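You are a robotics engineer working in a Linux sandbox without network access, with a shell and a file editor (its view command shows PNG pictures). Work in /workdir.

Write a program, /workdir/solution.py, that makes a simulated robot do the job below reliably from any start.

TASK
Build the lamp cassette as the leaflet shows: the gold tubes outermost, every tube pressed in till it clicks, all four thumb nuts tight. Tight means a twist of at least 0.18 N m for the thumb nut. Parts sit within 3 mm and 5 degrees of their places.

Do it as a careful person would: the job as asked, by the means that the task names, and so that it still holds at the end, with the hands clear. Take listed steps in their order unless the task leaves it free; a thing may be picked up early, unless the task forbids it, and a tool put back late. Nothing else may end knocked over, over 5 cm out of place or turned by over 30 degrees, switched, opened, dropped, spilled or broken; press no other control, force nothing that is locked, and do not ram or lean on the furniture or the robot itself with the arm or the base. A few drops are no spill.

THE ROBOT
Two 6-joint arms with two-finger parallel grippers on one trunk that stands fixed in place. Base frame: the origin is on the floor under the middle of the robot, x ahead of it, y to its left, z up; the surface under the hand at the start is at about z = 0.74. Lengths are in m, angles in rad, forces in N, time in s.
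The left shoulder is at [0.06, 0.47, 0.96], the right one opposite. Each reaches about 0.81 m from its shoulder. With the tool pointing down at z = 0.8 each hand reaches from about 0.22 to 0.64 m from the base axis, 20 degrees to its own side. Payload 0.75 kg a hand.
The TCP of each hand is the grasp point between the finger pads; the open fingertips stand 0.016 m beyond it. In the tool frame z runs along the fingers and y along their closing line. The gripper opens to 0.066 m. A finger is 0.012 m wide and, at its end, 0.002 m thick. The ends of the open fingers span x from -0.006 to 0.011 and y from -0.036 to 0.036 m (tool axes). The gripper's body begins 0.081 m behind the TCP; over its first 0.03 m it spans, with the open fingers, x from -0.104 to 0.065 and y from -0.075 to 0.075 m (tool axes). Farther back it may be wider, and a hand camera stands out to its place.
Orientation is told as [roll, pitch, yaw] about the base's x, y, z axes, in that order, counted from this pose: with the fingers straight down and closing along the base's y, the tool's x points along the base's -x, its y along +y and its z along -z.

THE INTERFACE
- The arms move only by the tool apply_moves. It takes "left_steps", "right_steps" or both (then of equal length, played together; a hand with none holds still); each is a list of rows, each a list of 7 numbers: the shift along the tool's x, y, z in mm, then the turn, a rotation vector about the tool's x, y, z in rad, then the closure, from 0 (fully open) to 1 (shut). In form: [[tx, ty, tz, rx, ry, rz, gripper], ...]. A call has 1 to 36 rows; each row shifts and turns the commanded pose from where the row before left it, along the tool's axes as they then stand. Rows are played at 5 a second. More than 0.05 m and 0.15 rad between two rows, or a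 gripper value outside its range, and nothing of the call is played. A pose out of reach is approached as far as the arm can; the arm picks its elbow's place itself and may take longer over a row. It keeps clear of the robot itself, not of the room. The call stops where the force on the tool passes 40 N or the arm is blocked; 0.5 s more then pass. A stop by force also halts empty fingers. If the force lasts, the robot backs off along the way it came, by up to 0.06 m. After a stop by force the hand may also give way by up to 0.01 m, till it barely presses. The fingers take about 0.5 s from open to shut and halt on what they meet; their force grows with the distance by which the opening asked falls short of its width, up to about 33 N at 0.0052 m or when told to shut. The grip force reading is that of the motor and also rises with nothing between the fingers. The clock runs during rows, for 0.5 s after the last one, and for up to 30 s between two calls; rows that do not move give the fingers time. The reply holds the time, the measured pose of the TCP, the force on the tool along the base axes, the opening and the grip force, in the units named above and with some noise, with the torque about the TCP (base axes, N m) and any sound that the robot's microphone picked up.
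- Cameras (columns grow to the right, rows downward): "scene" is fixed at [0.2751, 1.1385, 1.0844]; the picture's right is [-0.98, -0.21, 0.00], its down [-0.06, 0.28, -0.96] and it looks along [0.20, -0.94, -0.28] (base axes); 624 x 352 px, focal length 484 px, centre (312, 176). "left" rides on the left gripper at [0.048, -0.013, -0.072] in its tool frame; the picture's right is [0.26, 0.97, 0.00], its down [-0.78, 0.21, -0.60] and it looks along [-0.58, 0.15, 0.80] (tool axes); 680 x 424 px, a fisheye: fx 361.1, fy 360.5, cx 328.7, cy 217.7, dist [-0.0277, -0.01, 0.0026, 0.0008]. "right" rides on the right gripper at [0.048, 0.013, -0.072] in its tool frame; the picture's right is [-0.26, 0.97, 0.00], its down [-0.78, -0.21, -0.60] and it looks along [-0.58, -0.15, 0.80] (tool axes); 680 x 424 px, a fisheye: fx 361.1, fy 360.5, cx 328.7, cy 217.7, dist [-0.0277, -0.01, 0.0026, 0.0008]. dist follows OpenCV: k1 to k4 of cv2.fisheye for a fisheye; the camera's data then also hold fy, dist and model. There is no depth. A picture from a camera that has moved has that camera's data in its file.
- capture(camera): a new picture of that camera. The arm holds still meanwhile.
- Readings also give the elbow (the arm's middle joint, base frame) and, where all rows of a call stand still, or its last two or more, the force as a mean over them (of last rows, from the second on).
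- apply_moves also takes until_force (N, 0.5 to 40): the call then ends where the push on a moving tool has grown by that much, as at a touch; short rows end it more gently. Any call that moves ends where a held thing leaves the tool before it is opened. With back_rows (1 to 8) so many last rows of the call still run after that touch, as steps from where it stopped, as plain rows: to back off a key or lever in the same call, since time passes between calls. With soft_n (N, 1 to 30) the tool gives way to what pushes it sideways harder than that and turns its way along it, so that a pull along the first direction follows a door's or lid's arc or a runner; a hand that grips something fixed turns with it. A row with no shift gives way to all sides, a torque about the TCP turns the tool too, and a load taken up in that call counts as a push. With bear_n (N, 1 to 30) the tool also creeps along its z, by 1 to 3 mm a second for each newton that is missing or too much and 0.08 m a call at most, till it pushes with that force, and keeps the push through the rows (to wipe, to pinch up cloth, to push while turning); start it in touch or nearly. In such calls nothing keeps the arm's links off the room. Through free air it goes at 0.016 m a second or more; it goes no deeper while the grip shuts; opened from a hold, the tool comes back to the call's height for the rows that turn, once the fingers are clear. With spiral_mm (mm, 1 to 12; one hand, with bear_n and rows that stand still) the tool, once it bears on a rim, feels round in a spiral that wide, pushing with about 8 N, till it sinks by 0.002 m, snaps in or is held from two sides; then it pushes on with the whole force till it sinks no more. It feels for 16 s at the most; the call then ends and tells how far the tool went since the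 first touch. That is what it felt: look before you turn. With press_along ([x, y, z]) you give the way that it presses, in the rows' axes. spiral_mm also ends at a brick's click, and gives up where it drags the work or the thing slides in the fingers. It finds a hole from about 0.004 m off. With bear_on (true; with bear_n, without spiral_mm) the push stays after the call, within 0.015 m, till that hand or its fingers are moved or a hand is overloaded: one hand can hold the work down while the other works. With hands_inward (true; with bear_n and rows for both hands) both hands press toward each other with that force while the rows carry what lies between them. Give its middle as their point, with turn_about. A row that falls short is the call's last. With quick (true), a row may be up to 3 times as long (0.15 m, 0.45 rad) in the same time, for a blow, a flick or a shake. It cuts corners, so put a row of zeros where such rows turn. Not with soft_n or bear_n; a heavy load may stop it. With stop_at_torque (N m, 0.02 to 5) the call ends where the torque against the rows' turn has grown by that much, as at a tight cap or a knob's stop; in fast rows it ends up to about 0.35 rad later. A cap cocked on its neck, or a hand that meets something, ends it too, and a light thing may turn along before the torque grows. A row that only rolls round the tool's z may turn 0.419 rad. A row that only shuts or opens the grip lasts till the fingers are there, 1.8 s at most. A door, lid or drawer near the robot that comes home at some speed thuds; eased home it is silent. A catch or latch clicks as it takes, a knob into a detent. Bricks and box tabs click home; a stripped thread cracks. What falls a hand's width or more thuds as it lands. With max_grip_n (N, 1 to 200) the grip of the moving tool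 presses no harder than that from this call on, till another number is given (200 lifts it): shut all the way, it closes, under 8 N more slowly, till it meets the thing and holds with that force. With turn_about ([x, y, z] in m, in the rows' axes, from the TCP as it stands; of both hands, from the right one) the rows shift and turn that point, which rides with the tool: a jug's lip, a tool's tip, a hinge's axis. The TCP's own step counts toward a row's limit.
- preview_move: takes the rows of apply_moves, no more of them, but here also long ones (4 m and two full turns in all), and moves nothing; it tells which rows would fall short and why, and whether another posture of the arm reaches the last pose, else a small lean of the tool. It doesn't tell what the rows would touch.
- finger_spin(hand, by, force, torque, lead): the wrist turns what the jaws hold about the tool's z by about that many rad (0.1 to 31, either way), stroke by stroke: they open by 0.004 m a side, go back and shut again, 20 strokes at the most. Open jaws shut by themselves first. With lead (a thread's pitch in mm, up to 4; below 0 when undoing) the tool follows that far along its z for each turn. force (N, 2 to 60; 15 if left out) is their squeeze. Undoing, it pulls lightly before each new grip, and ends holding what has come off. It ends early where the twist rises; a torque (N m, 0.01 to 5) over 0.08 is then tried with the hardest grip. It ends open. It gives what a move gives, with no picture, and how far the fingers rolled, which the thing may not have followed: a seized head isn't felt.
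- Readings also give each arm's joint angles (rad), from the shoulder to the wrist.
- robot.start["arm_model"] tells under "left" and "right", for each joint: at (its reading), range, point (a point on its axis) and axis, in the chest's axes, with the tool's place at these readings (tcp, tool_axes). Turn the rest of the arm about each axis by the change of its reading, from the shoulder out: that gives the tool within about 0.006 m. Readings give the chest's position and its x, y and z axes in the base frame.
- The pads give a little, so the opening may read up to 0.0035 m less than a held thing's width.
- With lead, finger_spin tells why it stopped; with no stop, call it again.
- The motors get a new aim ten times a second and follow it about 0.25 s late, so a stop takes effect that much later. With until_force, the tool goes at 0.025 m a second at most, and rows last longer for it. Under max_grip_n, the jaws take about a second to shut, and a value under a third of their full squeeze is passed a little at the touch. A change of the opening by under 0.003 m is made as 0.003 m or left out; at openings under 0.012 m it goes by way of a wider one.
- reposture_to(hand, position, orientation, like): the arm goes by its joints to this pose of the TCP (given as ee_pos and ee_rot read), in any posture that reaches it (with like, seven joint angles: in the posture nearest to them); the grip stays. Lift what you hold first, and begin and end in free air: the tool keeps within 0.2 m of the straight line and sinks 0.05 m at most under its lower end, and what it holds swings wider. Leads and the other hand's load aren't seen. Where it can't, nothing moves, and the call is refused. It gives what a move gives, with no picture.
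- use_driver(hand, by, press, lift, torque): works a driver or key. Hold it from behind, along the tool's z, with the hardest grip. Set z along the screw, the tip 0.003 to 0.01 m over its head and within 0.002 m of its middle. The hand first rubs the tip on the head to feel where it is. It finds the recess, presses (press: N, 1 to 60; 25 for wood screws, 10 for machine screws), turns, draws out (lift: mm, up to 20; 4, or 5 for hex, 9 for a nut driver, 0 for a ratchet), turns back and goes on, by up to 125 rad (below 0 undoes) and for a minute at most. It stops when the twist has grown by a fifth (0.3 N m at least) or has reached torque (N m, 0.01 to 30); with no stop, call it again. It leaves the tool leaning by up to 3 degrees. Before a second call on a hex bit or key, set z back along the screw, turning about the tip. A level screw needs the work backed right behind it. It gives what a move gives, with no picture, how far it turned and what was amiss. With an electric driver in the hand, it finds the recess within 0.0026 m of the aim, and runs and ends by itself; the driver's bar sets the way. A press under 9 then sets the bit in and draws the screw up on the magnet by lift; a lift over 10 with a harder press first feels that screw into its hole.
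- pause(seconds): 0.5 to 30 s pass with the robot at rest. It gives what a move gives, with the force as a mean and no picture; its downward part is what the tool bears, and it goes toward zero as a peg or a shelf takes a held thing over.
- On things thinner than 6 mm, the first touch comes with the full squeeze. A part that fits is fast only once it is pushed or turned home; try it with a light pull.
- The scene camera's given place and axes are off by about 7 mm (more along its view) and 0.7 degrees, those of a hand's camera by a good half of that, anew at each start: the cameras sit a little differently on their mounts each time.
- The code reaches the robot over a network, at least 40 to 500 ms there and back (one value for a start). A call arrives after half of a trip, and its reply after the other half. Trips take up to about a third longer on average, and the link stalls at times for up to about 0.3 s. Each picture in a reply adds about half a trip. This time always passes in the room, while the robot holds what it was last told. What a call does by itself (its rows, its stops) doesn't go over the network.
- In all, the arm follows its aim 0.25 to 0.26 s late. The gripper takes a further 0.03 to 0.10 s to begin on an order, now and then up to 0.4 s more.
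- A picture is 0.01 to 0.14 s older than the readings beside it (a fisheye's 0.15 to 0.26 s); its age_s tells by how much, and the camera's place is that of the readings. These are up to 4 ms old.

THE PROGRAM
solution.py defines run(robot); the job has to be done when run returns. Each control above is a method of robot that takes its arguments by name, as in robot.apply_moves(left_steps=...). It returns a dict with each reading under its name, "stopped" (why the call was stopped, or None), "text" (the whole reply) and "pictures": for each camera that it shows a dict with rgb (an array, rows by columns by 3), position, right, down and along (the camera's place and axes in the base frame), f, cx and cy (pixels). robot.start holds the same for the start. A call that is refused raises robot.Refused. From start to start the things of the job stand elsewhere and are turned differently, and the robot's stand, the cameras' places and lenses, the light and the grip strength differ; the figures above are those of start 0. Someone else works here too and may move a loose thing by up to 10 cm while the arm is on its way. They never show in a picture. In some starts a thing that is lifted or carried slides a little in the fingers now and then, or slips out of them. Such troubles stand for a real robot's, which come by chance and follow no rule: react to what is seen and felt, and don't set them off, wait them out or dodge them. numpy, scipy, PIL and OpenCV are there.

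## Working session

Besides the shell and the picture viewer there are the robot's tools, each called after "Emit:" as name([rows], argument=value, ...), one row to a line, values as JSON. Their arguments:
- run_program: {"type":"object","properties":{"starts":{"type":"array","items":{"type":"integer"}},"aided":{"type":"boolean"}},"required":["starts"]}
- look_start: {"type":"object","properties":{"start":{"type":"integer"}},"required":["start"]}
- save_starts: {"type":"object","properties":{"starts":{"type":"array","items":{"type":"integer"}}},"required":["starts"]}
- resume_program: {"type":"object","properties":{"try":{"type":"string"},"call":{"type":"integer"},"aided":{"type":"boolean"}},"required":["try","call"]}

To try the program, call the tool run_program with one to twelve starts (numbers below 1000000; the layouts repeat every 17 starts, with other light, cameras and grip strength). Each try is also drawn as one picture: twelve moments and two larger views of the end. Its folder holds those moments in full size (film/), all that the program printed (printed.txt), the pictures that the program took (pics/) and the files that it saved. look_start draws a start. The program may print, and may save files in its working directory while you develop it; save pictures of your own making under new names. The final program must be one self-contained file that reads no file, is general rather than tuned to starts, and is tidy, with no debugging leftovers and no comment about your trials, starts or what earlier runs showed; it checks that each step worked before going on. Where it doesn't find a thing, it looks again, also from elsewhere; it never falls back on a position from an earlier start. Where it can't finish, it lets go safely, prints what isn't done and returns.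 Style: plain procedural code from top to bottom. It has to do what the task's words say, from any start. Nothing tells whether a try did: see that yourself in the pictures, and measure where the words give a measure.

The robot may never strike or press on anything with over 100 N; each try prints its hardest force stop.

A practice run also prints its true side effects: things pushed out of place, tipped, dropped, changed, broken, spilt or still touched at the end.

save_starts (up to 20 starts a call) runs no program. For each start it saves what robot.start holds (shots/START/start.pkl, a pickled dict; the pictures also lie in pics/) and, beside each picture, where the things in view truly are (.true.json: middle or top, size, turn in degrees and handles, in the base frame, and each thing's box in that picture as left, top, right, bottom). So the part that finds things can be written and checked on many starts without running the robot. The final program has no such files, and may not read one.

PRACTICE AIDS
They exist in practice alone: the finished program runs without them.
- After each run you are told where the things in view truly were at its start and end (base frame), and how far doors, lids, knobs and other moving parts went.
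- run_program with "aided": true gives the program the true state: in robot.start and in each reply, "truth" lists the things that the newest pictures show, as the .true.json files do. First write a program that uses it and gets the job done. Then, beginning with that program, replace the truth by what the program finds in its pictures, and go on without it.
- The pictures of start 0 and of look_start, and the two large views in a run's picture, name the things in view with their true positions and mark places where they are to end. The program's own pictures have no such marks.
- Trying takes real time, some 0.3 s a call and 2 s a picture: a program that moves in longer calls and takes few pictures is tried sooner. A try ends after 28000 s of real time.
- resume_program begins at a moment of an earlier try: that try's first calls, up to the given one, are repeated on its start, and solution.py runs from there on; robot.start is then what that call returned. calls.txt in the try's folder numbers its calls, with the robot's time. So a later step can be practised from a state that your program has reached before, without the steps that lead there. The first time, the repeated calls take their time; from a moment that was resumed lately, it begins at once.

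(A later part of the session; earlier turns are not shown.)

```bash
cd /workdir && cat src/c_state.py src/d_vision.py
```

```text
# ---------------------------------------------------------------- the arms and the filter

ARMS = {}
THINGS = []
FILTER = {}
JOINTS = [0, 1, 3, 4, 5, 6]


def new_states(sigmas):
    """Adds unknowns to the filter and returns their indices."""
    first = len(FILTER["x"])
    FILTER["x"] = np.r_[FILTER["x"], np.zeros(len(sigmas))]
    FILTER["P"] = np.pad(FILTER["P"], (0, len(sigmas)))
    slot = np.arange(first, first + len(sigmas))
    FILTER["P"][slot, slot] = np.square(sigmas)
    return slot


def set_up_arm(start, hand):
    model, picture = start["arm_model"][hand], start["pictures"][hand]
    points, axes = np.array(model["point"]), np.array(model["axis"])
    mirror = np.sign(axes[0][2])
    signs = np.array([mirror, 1, 1, mirror, 1, mirror])
    upper = points[3] - points[1]
    tool = read_pose(start, hand)
    arm = dict(name=hand, signs=signs, limits=np.sort(np.array(model["range"])[JOINTS] * signs[:, None], axis=1),
               shoulder=points[1] + start["chest position"], upper=np.linalg.norm(upper),
               fore=np.linalg.norm(points[5] - points[3]), hand=np.linalg.norm(model["tcp"] - points[5]),
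               kink=np.arctan2(upper @ np.cross(axes[1], [0, 0, 1]), upper[2]) - model["at"][1],
               mount=inverse(tool) @ camera_frame(picture), width=start[hand + "_grip_width"], grip=0.0, load=None,
               offset=new_states(np.array([2.5, 2, 2, 3.5, 3.5, 3.5]) * DEG), drift=new_states(DRIFT),
               sag=new_states([0.02] * 3), stand=new_states([3 * MM, 3 * MM, 2 * MM]),
               seat=new_states([2.5 * MM, 2.5 * MM, 3.5 * MM] + [0.4 * DEG] * 3), lens=new_states([5, 0.5, 4, 4, 0.008]))
    arm["q"] = arm["seen from"] = joints_for(arm, tool)
    arm.update(lags=np.zeros((2, 6)), arrival=np.zeros(6))
    arm["aim"] = arm["q"]
    arm["fingers"] = [dict(name="finger", shape=finger_shape(side), side=side, parent=arm) for side in (-1, 1)]
    ARMS[hand] = arm


DRIFT = np.array([0.1, 0.1, 0.15, 0.25, 0.25, 0.25]) * DEG


def read_pose(reply, hand):
    return frame(reply[hand + "_ee_pos"], Rotation.from_euler("xyz", reply[hand + "_ee_rot"]).as_matrix() @ DOWN)


def camera_frame(picture):
    axes = np.array([picture["right"], picture["down"], picture["along"]]).T
    return frame(picture["position"], Rotation.from_matrix(axes).as_matrix())


def linkage(arm, q):
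    """The tool's pose for these joint angles, with a point on each joint's axis and that axis."""
    waist = rot_z(q[0])
    fore = waist @ rot_y(q[1] + q[2])
    rolled = fore @ rot_z(q[3])
    axes = rolled @ rot_y(q[4]) @ rot_z(q[5])
    elbow = arm["shoulder"] + arm["upper"] * (waist @ rot_y(q[1] + arm["kink"]))[:, 2]
    wrist = elbow + arm["fore"] * fore[:, 2]
    return (frame(wrist + arm["hand"] * axes[:, 2], axes),
            np.array([arm["shoulder"], arm["shoulder"], elbow, wrist, wrist, wrist]),
            np.array([waist[:, 2], waist[:, 1], waist[:, 1], fore[:, 2], rolled[:, 1], axes[:, 2]]))


def wrist_of(arm, tool):
    return tool[:3, 3] - arm["hand"] * tool[:3, 2] - arm["shoulder"]


def joints_for(arm, tool):
    wrist, a, b = wrist_of(arm, tool), arm["upper"], arm["fore"]
    span = min(np.linalg.norm(wrist), a + b - 1e-9)
    waist, slope = np.arctan2(wrist[1], wrist[0]), np.arctan2(np.hypot(*wrist[:2]), wrist[2])
    above = np.arccos((a * a + span * span - b * b) / (2 * a * span))
    below = np.arccos((b * b + span * span - a * a) / (2 * b * span))
    rest = (rot_z(waist) @ rot_y(slope + below)).T @ tool[:3, :3]
    return np.array([waist, slope - above - arm["kink"], above + below + arm["kink"], np.arctan2(rest[1, 2], rest[0, 2]),
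                     np.arccos(np.clip(rest[2, 2], -1, 1)), np.arctan2(rest[2, 1], -rest[2, 0])])


def joint_errors(arm, q):
    """How the true joint angles differ from their readings: a matrix over the filter's state."""
    tool, points, axes = linkage(arm, q)
    errors = np.zeros((6, len(FILTER["x"])))
    errors[range(6), arm["offset"]] = errors[range(6), arm["drift"]] = 1
    errors[[1, 2, 4], arm["sag"]] = np.cross(axes, tool[:3, 3] - points)[[1, 2, 4], 2]
    return errors


def fade_drift(arm):
    """The passing part of the arm's error is forgotten as the joints leave the posture of the last picture."""
    travel = np.abs(arm["q"] - arm["seen from"])
    keep = np.exp(-(travel + 0.3 * travel.max()) / 0.5)
    slot, P = arm["drift"], FILTER["P"]
    FILTER["x"][slot] *= keep
    P[slot] *= keep[:, None]
    P[:, slot] *= keep
    P[slot, slot] += DRIFT ** 2 * (1 - keep ** 2) + np.minimum(travel, 0.0006) ** 2
    arm["seen from"] = arm["q"]


def nudged(pose, slopes, slot):
    change = FILTER["x"][slot]
    pose = pose @ frame(change[:3], turn(change[3:]))
    slopes[:, slot] += twists(pose)
    return pose, slopes


def pose_and_slopes(thing):
    """The true pose of a thing or of an arm's tool, and its twist for each unknown of the filter."""
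    x = FILTER["x"]
    if thing is None:
        return np.eye(4), np.zeros((6, len(x)))
    if "shoulder" in thing:
        errors = joint_errors(thing, thing["q"])
        tool, points, axes = linkage(thing, thing["q"] + errors @ x)
        slopes = np.vstack([np.cross(points, axes).T, axes.T]) @ errors
        slopes[range(3), thing["stand"]] = 1
        return frame(x[thing["stand"]]) @ tool, slopes
    pose, slopes = pose_and_slopes(thing["parent"])
    if "side" in thing:
        return pose @ frame([0, thing["side"] * thing["parent"]["width"] / 2, 0]), slopes
    return nudged(pose @ thing["base"], slopes, thing["slot"])


def pose_of(thing):
    return pose_and_slopes(thing)[0]


def camera_and_slopes(arm):
    pose, slopes = pose_and_slopes(arm)
    return nudged(pose @ arm["mount"], slopes, arm["seat"])


def new_thing(name, model):
    thing = dict(name=name, shape=model, parent=None, base=None, slot=new_states([0.0] * 6))
    THINGS.append(thing)
    return thing


def put(thing, parent, base, shift=(0, 0, 0), tilt=(0, 0, 0)):
    """Tells the filter anew where a thing is on its parent, and by how many mm and degrees that may be off."""
    slot = thing["slot"]
    thing.update(parent=parent, base=base)
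    FILTER["x"][slot] = FILTER["P"][slot] = FILTER["P"][:, slot] = 0
    loosen(thing, shift, tilt)


def loosen(thing, shift, tilt):
    FILTER["P"][thing["slot"], thing["slot"]] += np.r_[np.multiply(shift, MM), np.multiply(tilt, DEG)] ** 2


def constrain(slopes, gaps, sigmas):
    """A Kalman update: quantities with these slopes are larger by the gaps than the filter has them."""
    P = FILTER["P"]
    gain = np.linalg.solve(slopes @ P @ slopes.T + np.diag(np.square(sigmas)), slopes @ P).T
    FILTER["x"] = FILTER["x"] + gain @ gaps
    P = P - gain @ slopes @ P
    FILTER["P"] = (P + P.T) / 2


def point_slopes(slopes, point):
    return slopes[:3] + np.cross(slopes[3:].T, point).T


def remember():
    return FILTER["x"].copy(), FILTER["P"].copy(), [(thing["parent"], thing["base"]) for thing in THINGS]


def recall(memory):
    FILTER.update(x=memory[0].copy(), P=memory[1].copy())
    for thing, (parent, base) in zip(THINGS, memory[2]):
        thing.update(parent=parent, base=base)


def is_known(thing):
    return thing is None or "slot" not in thing or (thing["base"] is not None and is_known(thing["parent"]))


# ---------------------------------------------------------------- pictures

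TONES = np.array([[0.2, 0.2, 0.2], [0.7, -0.7, 0], [0.4, 0.4, -0.8]], np.float32)
RANDOM = np.random.default_rng(0)


def tones(rgb):
    """Log brightness and two log colour ratios: steps in these don't depend on exposure or colour cast."""
    return np.log(np.asarray(rgb, np.float32) + 10) @ TONES.T


def make_view(arm, picture):
    arm["q"] = joints_for(arm, camera_frame(picture) @ inverse(arm["mount"]))
    fade_drift(arm)
    rgb = cv2.GaussianBlur(picture["rgb"].astype(np.float32), (0, 0), 0.8)
    return dict(arm=arm, q=arm["q"], rgb=rgb, size=np.array(rgb.shape[1::-1]), dist=np.array(picture["dist"]),
                focal=np.array([picture["f"], picture["fy"]]), centre=np.array([picture["cx"], picture["cy"]]))


def lens_of(view):
    zoom, stretch, dx, dy, bend = FILTER["x"][view["arm"]["lens"]]
    return view["focal"] + [zoom, zoom + stretch], view["centre"] + [dx, dy], view["dist"] + [bend, 0, 0, 0]


def bulge(angle, k):
    square = angle * angle
    return 1 + square * (k[0] + square * (k[1] + square * (k[2] + square * k[3])))


def pixels_of(view, points):
    """Pixels of points that are given in the camera's frame."""
    focal, centre, k = lens_of(view)
    off_axis = np.hypot(points[..., 0], points[..., 1]) + 1e-12
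    angle = np.minimum(np.arctan2(off_axis, points[..., 2]), 1.5)
    return points[..., :2] * (angle * bulge(angle, k) / off_axis)[..., None] * focal + centre


def rays_of(view, pixels):
    focal, centre, k = lens_of(view)
    flat = (pixels - centre) / focal
    angle = radius = np.linalg.norm(flat, axis=-1)
    for _ in range(4):
        angle = radius / bulge(angle, k)
    return np.concatenate([unit(flat) * np.sin(angle)[..., None], np.cos(angle)[..., None]], -1)


def in_picture(view, pixels, margin=3):
    inside = ((pixels > margin) & (pixels < view["size"] - 1 - margin)).all(-1)
    return inside & (np.linalg.norm(pixels - view["centre"], axis=-1) < 355)


def sample(image, pixels):
    pixels = pixels.astype(np.float32)
    return cv2.remap(image, pixels[..., 0], pixels[..., 1], cv2.INTER_LINEAR, borderMode=cv2.BORDER_REPLICATE)


def cast(eye, rays, things):
    """For each ray what it meets first: distance, expected colour and the solid's id (0 for the table)."""
    depth = np.where(rays[:, 2] < -1e-3, (TABLE - eye[2]) / np.minimum(rays[:, 2], -1e-3), 9.0) + 0.2 * MM
    colour = np.tile(np.float32(COLOURS["table"]), (len(rays), 1))
    owner = np.zeros(len(rays), np.int64)
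    for thing in things:
        pose, model = pose_of(thing), thing["shape"]
        origin, ways = carry(inverse(pose), eye), rays @ pose[:3, :3]
        offsets = model["centres"] - origin
        room = (offsets ** 2).sum(1) - model["radii"] ** 2
        near = offsets @ ways.T > np.where(room > 0, np.sqrt(np.abs(room)), -9)[:, None]
        for body, chosen in zip(model["solids"], near):
            chosen = np.flatnonzero(chosen)
            if len(chosen) == 0:
                continue
            slope = body["normals"] @ ways[chosen].T + 1e-12
            reach = (body["levels"] - body["normals"] @ origin)[:, None] / slope
            entry = np.where(slope < 0, reach, -9)
            first = entry.max(0)
            hit = (first < np.where(slope > 0, reach, 9).min(0)) & (first > 0) & (first < depth[chosen])
            upward = (body["normals"] @ pose[2, :3])[entry[:, hit].argmax(0)]
            chosen = chosen[hit]
            depth[chosen], owner[chosen] = first[hit], id(thing)
            shade = 0 if body["colour"] in METALS else 0.3
            colour[chosen] = np.outer(1 - shade * (1 - np.abs(upward)), COLOURS[body["colour"]])
    return depth, colour, owner


def scenery(view):
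    return [thing for thing in THINGS if is_known(thing)] + view["arm"]["fingers"]


def expected_edges(view, things, spacing):
    """Points on the things' visible edges: pixel, normal, colour step across, and slopes of the pixel along
    the normal for a twist of the things and for the lens."""
    camera = camera_and_slopes(view["arm"])[0]
    eye, to_camera = camera[:3, 3], inverse(camera)
    found = []
    for thing in things:
        pose, model = pose_of(thing), thing["shape"]
        sight = carry(inverse(pose), eye) - model["point"]
        front = [(sight * face).sum(1) > 0 for face in model["faces"]]
        seen = np.linalg.norm(np.cross(sight, model["way"]), axis=1) / (sight ** 2).sum(1) * view["focal"][0]
        keep = np.where(model["smooth"], front[0] ^ front[1], front[0] | front[1])
        keep &= (model["lot"] < seen * model["length"] / spacing) & (seen * np.linalg.norm(sight, axis=1) > 100)
        if "side" in thing:
            keep &= model["point"][:, 2] > -12 * MM
        found.append(np.c_[carry(pose, model["point"][keep]), model["way"][keep] @ pose[:3, :3].T])
    points, ways = np.hsplit(np.vstack(found), 2)
    pixels = pixels_of(view, carry(to_camera, points))
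    keep = in_picture(view, pixels)
    points, ways, pixels = points[keep], ways[keep], pixels[keep]
    normals = unit(pixels_of(view, carry(to_camera, points + 1e-5 * ways)) - pixels)[:, ::-1] * [-1, 1]
    sides = np.stack([pixels + 0.9 * normals, pixels - 0.9 * normals])
    depth, colour, owner = cast(eye, rays_of(view, sides).reshape(-1, 3) @ camera[:3, :3].T, scenery(view))
    distance = np.linalg.norm(points - eye, axis=1)
    behind = depth.reshape(2, -1) / distance - 1
    own = np.isin(owner, [id(thing) for thing in things]).reshape(2, -1)
    step = np.subtract(*tones(colour).reshape(2, -1, 3))
    keep = (own & (np.abs(behind) < 0.02)).any(0) & (behind > -0.03).all(0) & (np.linalg.norm(step, axis=1) > 0.06)
    if "side" not in things[0]:
        keep &= ~sample(finger_mask(view), pixels[None])[0].astype(bool) if len(pixels) else keep
    points, pixels, normals, step = points[keep], pixels[keep], normals[keep], step[keep]
    slope = np.stack([((pixels_of(view, carry(to_camera, points + 1e-6 * axis)) - pixels) * normals).sum(1) / 1e-6
                      for axis in np.eye(3)], 1)
    flat = (pixels - view["centre"]) / view["focal"]
    outward = (flat * normals).sum(1)
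    lens = np.c_[outward, flat[:, 1] * normals[:, 1], normals, outward * (flat ** 2).sum(1) * view["focal"][0]]
    return pixels, normals, step, np.c_[slope, np.cross(points, slope), lens]


def finger_mask(view):
    """Where the hand's own fingers cover the picture, with a margin."""
    if "fingers" not in view:
        to_camera = inverse(camera_and_slopes(view["arm"])[0])
        mask = np.zeros(view["size"][::-1], np.uint8)
        for finger in view["arm"]["fingers"]:
            model = finger["shape"]
            pixels = pixels_of(view, carry(to_camera @ pose_of(finger), model["point"])).astype(np.int32)
            for number in range(len(model["solids"])):
                cv2.fillConvexPoly(mask, cv2.convexHull(pixels[model["number"] == number]), 1)
        view["fingers"] = cv2.dilate(mask, np.ones((9, 9), np.uint8))
    return view["fingers"]


def edge_candidates(view, pixels, normals, step, reach):
    """The places along each normal where the picture has such a colour step, and how well (0 to 1)."""
    along = np.arange(-reach - 2, reach + 2.1)
    line = pixels[:, None] + along[None, :, None] * normals[:, None]
    across = normals[:, None, ::-1] * [-1.5, 1.5]
    profile = (sample(view["rgb"], line) + sample(view["rgb"], line + across) + sample(view["rgb"], line - across)) / 3
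    level = cv2.GaussianBlur(profile, (13, 1), 4, borderType=cv2.BORDER_REPLICATE)[:, 1:-1] + 10
    change = ((profile[:, 2:] - profile[:, :-2]) / level) @ TONES.T
    size = np.linalg.norm(step, axis=1, keepdims=True)
    match = (change * (step / size)[:, None]).sum(2)
    astray = np.linalg.norm((change - match[..., None] * (step / size)[:, None]) * [0.4, 1, 1], axis=2)
    before, middle, after = match[:, :-2], match[:, 1:-1], match[:, 2:]
    score = np.clip((middle - 0.6 * astray[:, 1:-1] - 0.015) / np.minimum(0.25 * size, 0.15), 0, 1)
    score *= (middle >= before) & (middle > after)
    place = along[2:-2] + np.clip(0.5 * (after - before) / np.maximum(2 * middle - before - after, 1e-6), -0.5, 0.5)
    best = np.argsort(-score - 0.1 * score * middle, axis=1)[:, :2 + int(reach) // 6]
    return np.take_along_axis(place, best, 1).astype(np.float32), np.take_along_axis(score, best, 1).astype(np.float32)


def agreement(place, score, shifts, sigma):
    return score * np.exp(-0.5 * ((place - shifts[..., None]) / sigma) ** 2)


def best_guess(place, score, worth, slopes, spread, sigma):
    """Searches the likely changes of pose and lens for the one under which most edges agree."""
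    values, vectors = np.linalg.eigh(spread)
    root = vectors * np.sqrt(np.maximum(values, 0))
    effect = (slopes @ root).astype(np.float32)
    best = np.zeros((1, len(root)))
    for scale in (1.0, 1.0, 0.6, 0.4, 0.25, 0.15):
        tries = np.vstack([best, best[RANDOM.integers(len(best), size=250)] + scale * RANDOM.normal(size=(250, len(root)))])
        merit = agreement(place, score, tries.astype(np.float32) @ effect.T, max(1.5, 0.4 * scale * sigma)).max(2) @ worth
        best = tries[np.argsort(0.001 * (tries ** 2).sum(1) - merit / worth.sum())[:5]]
    return root @ best[0]


def fit(view, things, least=25):
    """Moves the filter so that the things, as one body, meet their edges in the picture.
    Returns the share of the expected edges that were found, or None where too little is in view."""
    arm, start, P = view["arm"], FILTER["x"].copy(), FILTER["P"]
    for stage in range(5):
        pixels, normals, step, slopes = expected_edges(view, things, 4)
        if len(pixels) < least:
            FILTER["x"] = start
            return None
        link = np.vstack([pose_and_slopes(things[0])[1] - camera_and_slopes(arm)[1], np.eye(len(start))[arm["lens"]]])
        spread = link @ P @ link.T
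        worth = np.minimum(np.linalg.norm(step, axis=1) / 0.4, 1)
        if stage == 0:
            sigma = float(np.clip(np.sqrt(((slopes @ spread) * slopes).sum(1).mean()), 1.5, 18))
        place, score = edge_candidates(view, pixels, normals, step, np.ceil(2.5 * sigma + 1))
        change, done = np.zeros(11), link @ (FILTER["x"] - start)
        if stage == 0 and sigma > 2.5:
            few = slice(None, None, 1 + len(place) // 300)
            change = best_guess(place[few], score[few], worth[few], slopes[few], spread, sigma)
        for width in np.geomspace(max(0.35 * sigma, 1.2), max(0.15 * sigma, 0.8), 6):
            votes = agreement(place, score, slopes @ change, width)
            chosen = np.take_along_axis(place, votes.argmax(1)[:, None], 1)[:, 0]
            weight = worth * votes.max(1) / (votes.max(1) + 0.2)
            weight /= (3 + weight.sum() / 60) * max(width, 0.8) ** 2 * 0.6
            firmness = slopes.T @ (weight[:, None] * slopes)
            gain = np.linalg.inv(np.eye(11) + firmness @ spread)
            pull = gain @ (slopes.T @ (weight * chosen) + firmness @ done)
            change = spread @ pull - done
        FILTER["x"] = start + P @ link.T @ pull
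        if sigma <= 2 and stage > 0 and np.abs(slopes @ change).max() < 1:
            break
        sigma = max(1.5, 0.4 * sigma)
    P = P - P @ link.T @ gain @ firmness @ link @ P
    FILTER["P"] = (P + P.T) / 2
    view["last"] = dict(pixels=pixels + (slopes @ change)[:, None] * normals, votes=agreement(place, score, slopes @ change, 1.5).max(1), surprise=np.sqrt(abs(pull @ spread @ pull)))
    return float(np.minimum(2 * agreement(place, score, slopes @ change, 1.5).max(1), 1) @ worth / worth.sum())
```

```bash
cd /workdir && cat src/f_motion.py x/common.py dev/wrap.py
```

```text
# ---------------------------------------------------------------- moving the arms

SESSION = {}
OPENING = 0.066
STIFFNESS = np.array([250.0, 240.0, 260.0, 80.0, 80.0, 80.0])
CRUISE = TABLE + 0.125


def reach_of(arm, q):
    return np.hypot(*wrist_of(arm, linkage(arm, q)[0])[:2])


def lags(arm, q):
    """By how much each joint's reading exceeds its aim while it is falling, and while it is rising."""
    return arm["lags"] + np.array([[2.8, 6 + 75 * reach_of(arm, q), 9, 3, 2.5, 2], [-2, 2, -7, -2, -4, -2]]) * 1e-3


def note(reply):
    SESSION["reply"] = reply
    SESSION["heard"] += reply["text"]
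    for hand, arm in ARMS.items():
        arm.update(width=reply[hand + "_grip_width"], q=joints_for(arm, read_pose(reply, hand)))
    return reply


def rows_between(arm, start, end, pace):
    """Rows that take the commanded pose straight through joint space, at a share of the greatest speed."""
    count = max(1, int(np.abs(end - start).max() / 0.3))
    while True:
        poses = [linkage(arm, q)[0] for q in np.linspace(start, end, count + 1)]
        steps = [inverse(a) @ b for a, b in zip(poses, poses[1:])]
        rows = np.array([np.r_[step[:3, 3] / MM, turn_of(step), arm["grip"]] for step in steps])
        excess = max(np.linalg.norm(rows[:, :3], axis=1).max() / 48 / pace, np.linalg.norm(rows[:, 3:6], axis=1).max() / 0.145)
        if excess <= 1:
            return rows.tolist()
        count = max(count + 1, int(count * excess))


def play(arm, aims, rest=0, pace=1.0, **options):
    """Commands the joint aims one after the other, then some rows that stand still. False if it was cut short."""
    rows = []
    for aim in aims:
        rows += rows_between(arm, arm["aim"], aim, pace)
        arm["aim"] = np.array(aim)
    rows += [[0.0] * 6 + [arm["grip"]]] * rest
    for first in range(0, len(rows), 36):
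        reply = note(SESSION["robot"].apply_moves(**{arm["name"] + "_steps": rows[first:first + 36]}, **options))
        if reply["stopped"] or "out of reach" in reply["text"]:
            arm["aim"] = arm["q"]
            return False
    return True


def aims_along(arm, goals):
    """Aims that lead the joints through the goals: each stretch first takes up the play that friction leaves."""
    aims, start, lag = [], arm["q"], arm["q"] - arm["aim"]
    for goal in goals:
        falling, rising = lags(arm, goal)
        way = np.sign(goal - start) * (np.abs(goal - start) > 0.0012)
        wanted = np.where(way > 0, rising, np.where(way < 0, falling, np.clip(lag, rising + 0.001, falling - 0.001)))
        if np.abs(wanted - lag).max() > 0.012 and np.abs(goal - start).max() > 0.008:
            aims.append(start - (0.8 * wanted + 0.2 * lag))
        start, lag = goal, wanted
        aims.append(goal - lag)
    return aims, way


def follow(arm, goals, pace=1.0, learn=True, **options):
    """Takes the joints to these readings in turn."""
    return play(arm, aims_along(arm, goals)[0], 1, pace, **options)


def readings_for(arm, tool):
    """The joint readings at which the tool truly stands in this pose."""
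    q = joints_for(arm, frame(-FILTER["x"][arm["stand"]]) @ tool)
    return q - joint_errors(arm, q) @ FILTER["x"]


def tool_at(place, yaw=0.0, lean=0.0):
    """The tool pointing down, turned by yaw, its fingers leaning away from its camera by lean."""
    return frame(place, rot_z(yaw) @ rot_y(-lean) @ DOWN)


def raised(pose, height):
    return frame([0, 0, height]) @ pose


def line_to(arm, tool):
    """Joint readings along the straight way to a pose, in stretches that shorten towards the end."""
    start = pose_of(arm)
    shift, spin = tool[:3, 3] - start[:3, 3], turn_of(inverse(start) @ tool)
    length = np.linalg.norm(shift) + 0.1 * np.linalg.norm(spin)
    rests = np.r_[np.arange(12 * MM, length - 8 * MM, 25 * MM)[::-1], 0] / max(length, MM)
    return [readings_for(arm, frame(tool[:3, 3] - rest * shift, tool[:3, :3] @ turn(-rest * spin))) for rest in rests]


def glide(arm, tool, pace=0.4, **options):
    return follow(arm, line_to(arm, tool), pace, **options)


def run_up(arm, goal, height):
    """The joints' way down to the goal from straight above it. Each joint turns, and always the same way round."""
    tool, points, axes = linkage(arm, goal)
    speeds = np.cross(axes, tool[:3, 3] - points).T
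    way = np.array([5, 0, 18, 0, 0, 10]) * 1e-3
    way[[1, 3, 4]] = np.linalg.solve(speeds[:, [1, 3, 4]], [0, 0, -height] - speeds @ way)
    return way


def arrive(arm, tool, before=(), height=0.02, learn=True):
    """Comes down to a pose by the joints, always with the same run-up, so that friction leaves each the same lag."""
    goal = readings_for(arm, tool)
    if not follow(arm, list(before) + [goal - run_up(arm, goal, height)], learn=False):
        return False
    aim = goal - arm["arrival"] - np.array([-2.6, 22 * reach_of(arm, goal) - 7, -5, 3, 6, -2.5]) * 1e-3
    pose, like = linkage(arm, aim)[0], np.zeros(7)
    like[JOINTS] = aim * arm["signs"]
    angles = Rotation.from_matrix(pose[:3, :3] @ DOWN).as_euler("xyz")
    reply = note(SESSION["robot"].reposture_to(hand=arm["name"], position=pose[:3, 3].tolist(),
                                               orientation=angles.tolist(), like=like.tolist()))
    arm["aim"] = arm["q"] if reply["stopped"] else aim
    if learn and not reply["stopped"]:
        arm["arrival"] = np.clip(arm["arrival"] + 0.6 * (arm["q"] - goal), -0.015, 0.015)
    return not reply["stopped"]


def miss(arm, tool):
    """How far the tool is from a pose: sideways, with some weight for height and turn."""
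    here = pose_of(arm)
    return np.linalg.norm(np.r_[(here - tool)[:3, 3] * [1, 1, 0.4], 0.04 * turn_of(inverse(tool) @ here)])


def settle(arm, tool, within=0.7 * MM):
    for _ in range(4):
        if miss(arm, tool) < within:
            break
        if not arrive(arm, tool):
            return False
    return True


def travel(arm, tool):
    """Goes up to a safe height, across, and down to a pose."""
    here = pose_of(arm)
    goals = line_to(arm, raised(here, CRUISE - here[2, 3])) if here[2, 3] < CRUISE - 0.01 else []
    return arrive(arm, tool, goals + [readings_for(arm, raised(tool, max(CRUISE - tool[2, 3], 0.02)))])


def lower(arm, depth, **options):
    """Goes on straight down from an arrival."""
    command = linkage(arm, arm["aim"])[0]
    depths = np.linspace(0, depth, 2 + int(depth / (4 * MM)))[1:]
    return play(arm, [joints_for(arm, raised(command, -step)) for step in depths], 1, **options)


def bearing_aim(arm, force):
    """The change of the aims that makes the tool push with this force."""
    tool, points, axes = linkage(arm, arm["q"])
    return np.cross(axes, tool[:3, 3] - points) @ force / STIFFNESS


def set_opening(arm, width, **options):
    arm["grip"] = float(np.clip(1 - width / OPENING, 0, 1))
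    return play(arm, [], 1, **options)


def look(arm):
    note(SESSION["robot"].pause(seconds=0.5))
    return make_view(arm, SESSION["robot"].capture(camera=arm["name"])["pictures"][arm["name"]])


def set_up(robot):
    SESSION.update(robot=robot, reply=robot.start, heard="")
    FILTER.update(x=np.zeros(0), P=np.zeros((0, 0)))
    THINGS.clear()
    for hand in HANDS:
        set_up_arm(robot.start, hand)




import pickle
W={}
def from_truth(robot,s=8):
    T=robot.start['truth'];W.update(tubes=[],covers=[],nuts=[])
    for t in T:
        n=t['name'];c=np.array(t['centre']);R=rot_z(t['yaw']*DEG);sh=(s,s,0.2);tl=(0.05,0.05,2)
        if 'housing' in n: th=W['housing']=new_thing('housing',housing_shape());c[2]=TABLE
        elif 'cradle' in n: th=W['cradle']=new_thing('cradle',cradle_shape());c[2]=TABLE
        elif 'guard' in n: th=W['guard']=new_thing('guard',guard_shape());c[2]=TABLE
        elif 'cover' in n: th=new_thing('cover',cover_shape());W['covers'].append(th);c[2]=TABLE
        elif 'nut' in n: th=new_thing('nut',nut_shape());W['nuts'].append(th);c[2]=TABLE;tl=(0.05,0.05,0)
        else: continue
        put(th,None,frame(c,R),sh,tl)
    cr=W['cradle']
    for t in T:
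        if 'tube' in t['name']:
            col=t['name'].split()[0];th=new_thing(col,tube_shape(col));W['tubes'].append(th)
            p=carry(inverse(cr['base']),t['centre']);k=round(p[1]/MM/PITCH+2.5)
            put(th,cr,frame(np.array([0,(k-2.5)*PITCH,TUBE_IN_CRADLE])*MM),(1,0.3,0.2),(0,0.1,0.2))
    W['covers'].sort(key=lambda t:-t['base'][1,3])
def checkpoint(name):
    pickle.dump((ARMS,THINGS,FILTER,W),open('ck_%s.pkl'%name,'wb'));say('checkpoint',name)
def restore(robot,run,name):
    a,t,f,w=pickle.load(open('/workdir/runs/%s/ck_%s.pkl'%(run,name),'rb'))
    ARMS.update(a);THINGS[:]=t;FILTER.update(f);W.update(w);SESSION.update(robot=robot,reply=robot.start,heard='')
def cal(a):
    x=FILTER['x'];return 'off %s sag %s stand %s seat %s %s lens %s'%(x[a['offset']]/DEG,x[a['sag']]/DEG,x[a['stand']]/MM,x[a['seat'][:3]]/MM,x[a['seat'][3:]]/DEG,x[a['lens']]*[1,1,1,1,100])
def six(p): return np.r_[p[:3,3]/MM,turn_of(p)/DEG]
def truth(name,reply=None):
    return [(t['centre'],t['yaw'],t['tilt']) for t in (reply or SESSION['reply']).get('truth',[]) if name in t['name']]
def park(arm): travel(arm,tool_at([0.27,np.sign(arm['shoulder'][1])*0.45,1.0],0,0))
def see(arm,*groups,tag=None):
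    if tag: TAG[0]=tag
    v=look(arm);out=[]
    for g in groups:
        g=g if isinstance(g,list) else [g];b=inverse(pose_of(arm))@pose_of(g[0]);q=fit(v,g);a=inverse(pose_of(arm))@pose_of(g[0])
        out.append('%s %s %s'%(g[0]['name'],q and '%.2f'%q,np.round((a-b)[:3,3]/MM,1)))
    say('see',TAG[0],' | '.join(out));LOG[-1]+=(dict(x=FILTER['x'].copy(),T=[(t['name'],pose_of(t)) for t in THINGS if is_known(t)],tool=pose_of(arm)),);return v
def start_up(robot,right=False):
    set_up(robot);from_truth(robot);L=ARMS['left'];R=ARMS['right'];H=W['housing']
    for a in (L,R): fit(make_view(a,robot.start['pictures'][a['name']]),a['fingers'])
    if right:
        for y in (-0.05,-0.22,-0.42):
            follow(R,[readings_for(R,tool_at([0.27,y,1.02],0,-10*DEG))]);see(R,H,W['guard'],W['covers'][1])
    else: park(R)
    for y in (0.08,0.26,0.44):
        follow(L,[readings_for(L,tool_at([0.27,y,1.02],0,-10*DEG))]);see(L,H,[W['cradle']]+W['tubes'],W['covers'][0],*W['nuts'])
    say(cal(L))
def force(arm): return np.array(SESSION['reply'][arm['name']+'_ft_force'])
def hold(arm,th,centre=True,shift=(1,1,1),tilt=(1,1,1)):
    b=inverse(pose_of(arm))@pose_of(th)
    put(th,arm,b,shift,tilt)
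def best_tool(arm,cands):
    def cost(t):
        q=joints_for(arm,t);return abs(q[5])+1e3*max(0,np.linalg.norm(wrist_of(arm,t))-0.59)
    return min(cands,key=cost)
def strain(arm,tool):
    q=readings_for(arm,tool);span=np.linalg.norm(wrist_of(arm,tool))
    if span>0.59 or (q<arm['limits'][:,0]+0.1).any() or (q>arm['limits'][:,1]-0.1).any(): return 1e6
    return (max(0,span-0.55)/0.02)**2+(q[5]/2.4)**4
def choose(arm,th,grips,parent,seats):
    best=(1e9,)
    for p,yaw,w,extra in grips:
        for lean in range(-20,41,5):
            g=tool_at(np.array(p)*MM,yaw*DEG,lean*DEG)
            for s in seats:
                c=strain(arm,pose_of(th)@g)+strain(arm,pose_of(parent)@s@g)+(lean/12)**2+extra
                if c<best[0]: best=(c,g,w,s,yaw,lean)
    say('choose',th['name'],'cost %.1f yaw %d lean %d'%(best[0],best[4],best[5]));return best[1:4]
def rel(a,b): return inverse(pose_of(a))@pose_of(b)
def pick(arm,th,g,w,**opt):
    arm['grip']=1-min(w+20,66)*MM/OPENING
    travel(arm,raised(pose_of(th)@g,0.045));see(arm,th,tag='hover')
    settle(arm,raised(pose_of(th)@g,0.02));see(arm,th,tag='near')
    settle(arm,pose_of(th)@g,0.8*MM);say('at',six(inverse(pose_of(th)@g)@pose_of(arm)))
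    set_opening(arm,0,**opt);say('width',arm['width'],SESSION['reply'][arm['name']+'_finger_force'])
    b=rel(arm,th);b=frame([0,-(b@g)[1,3],0])@b;put(th,arm,b,(1,1,0.7),(1,1,1.5))
    glide(arm,raised(pose_of(arm),0.05),learn=False);see(arm,th,tag='lifted');say('in hand',six(rel(arm,th)@g))
def tool_for(arm,th,parent,s): return pose_of(parent)@s@inverse(rel(arm,th))
def err(th,parent,s): return six(inverse(s)@rel(parent,th))
def tr(name,near):
    T=[t for t in LOG[-1][1].get('truth',[]) if name in t['name']]
    if not T: return None
    t=min(T,key=lambda t:np.linalg.norm(np.array(t['centre'])-near));return t['centre'],t['yaw'],t['tilt']
def over(arm,th,H,s,hs):
    travel(arm,raised(tool_for(arm,th,H,s),hs[0]));see(arm,H,th,tag='over')
    for h in hs[1:]:
        settle(arm,raised(tool_for(arm,th,H,s),h),0.7*MM);see(arm,H,th,tag='h%d'%(h*1000));say('err',err(th,H,s),tr(th['name'],pose_of(th)[:3,3]))
def guard_job(R):
    H=W['housing'];G=W['guard']
    g,w,s=choose(R,G,[((0,0,21),y,11 if y%180==0 else 38.6,0 if y%180==0 else 1) for y in (0,90,180,270)],H,[frame([0,0,GUARD_SEAT*MM],rot_z(y)) for y in (0,np.pi)])
    pick(R,G,g,w);over(R,G,H,s,(0.04,0.02,0.011));W['s']=s;checkpoint('guard')
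    for h in (0.005,0,-0.004):
        glide(R,raised(tool_for(R,G,H,s),h),learn=False);see(R,H,G,tag='h%d'%(h*1000));say('err',err(G,H,s),force(R),tr('guard',pose_of(G)[:3,3]))
    set_opening(R,(w+16)*MM);put(G,H,rel(H,G),(1,1,1),(1,1,1));glide(R,raised(pose_of(R),0.05));see(R,H,G,tag='end');say('err',err(G,H,s),tr('guard',pose_of(G)[:3,3]))
def cover_seat(a): return frame(np.array([a*(STUD_X-HOLE_X),0,COVER_SEAT])*MM,rot_z(0 if a>0 else np.pi))

def align(arm,th,H,s,h,groups,within=0.5*MM,n=5):
    for k in range(n):
        arrive(arm,raised(tool_for(arm,th,H,s),h));see(arm,*groups,tag='gate');m=miss(arm,raised(tool_for(arm,th,H,s),h));say('err',err(th,H,s),'miss %.2f'%(m/MM))
        if m<within: break
def resync(arm): arm['aim']=arm['q'];arm['arrived']=False
def tq(arm): return np.array(SESSION['reply'][arm['name']+'_torque'])@pose_of(arm)[:3,2]
def gate(arm,th,H,s,h,groups,pts,within=0.6*MM,n=6):
    for k in range(n):
        arrive(arm,raised(tool_for(arm,th,H,s),h));see(arm,*groups,tag='gate')
        d=carry(inverse(s)@rel(H,th),pts)-pts;m=np.linalg.norm(d[:,:2],axis=1).max();say('err',err(th,H,s),'miss %.2f'%(m/MM))
        if m<within+0.08*MM*k: break
    return d[:,2].mean()
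def roll(arm,by,**opt):
    n=int(np.ceil(abs(by)/0.41));q6=arm['q'][5]
    r=note(SESSION['robot'].apply_moves(**{arm['name']+'_steps':[[0,0,0,0,0,by/n,arm['grip']]]*n},**opt))
    arm['aim']=arm['q'].copy() if r['stopped'] else arm['aim']+[0,0,0,0,0,by]
    return r
import pickle as _pk,traceback as _tb,zlib as _z
np.set_printoptions(precision=2,suppress=True,linewidth=200)
LOG=[];TAG=['']
def _extra(r): return [l for l in r['text'].split('\n') if l and not l.startswith(('time','stops so far','left_','right_','chest','left joints allow','right joints allow'))]
class _Proxy:
    def __init__(s,robot): s.r=robot;s.start=robot.start;s.Refused=robot.Refused;LOG.append(('start',robot.start,None))
    def __getattr__(s,n):
        def f(**k):
            r=getattr(s.r,n)(**k);LOG.append((TAG[0],r,(n,k)))
            if n!='capture' and (_extra(r) or r['stopped']): print('   [%d t=%.0f %s]'%(len(LOG)-1,r['time'],n),r['stopped'] or '',' | '.join(_extra(r)))
            return r
        return f
def say(*a): print('[%d t=%.0f]'%(len(LOG)-1,SESSION['reply']['time']),*a)
_run=run
def run(robot):
    try: _run(_Proxy(robot))
    except Exception: print(_tb.format_exc())
    _pk.dump(LOG,open('log.pkl','wb'))
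```

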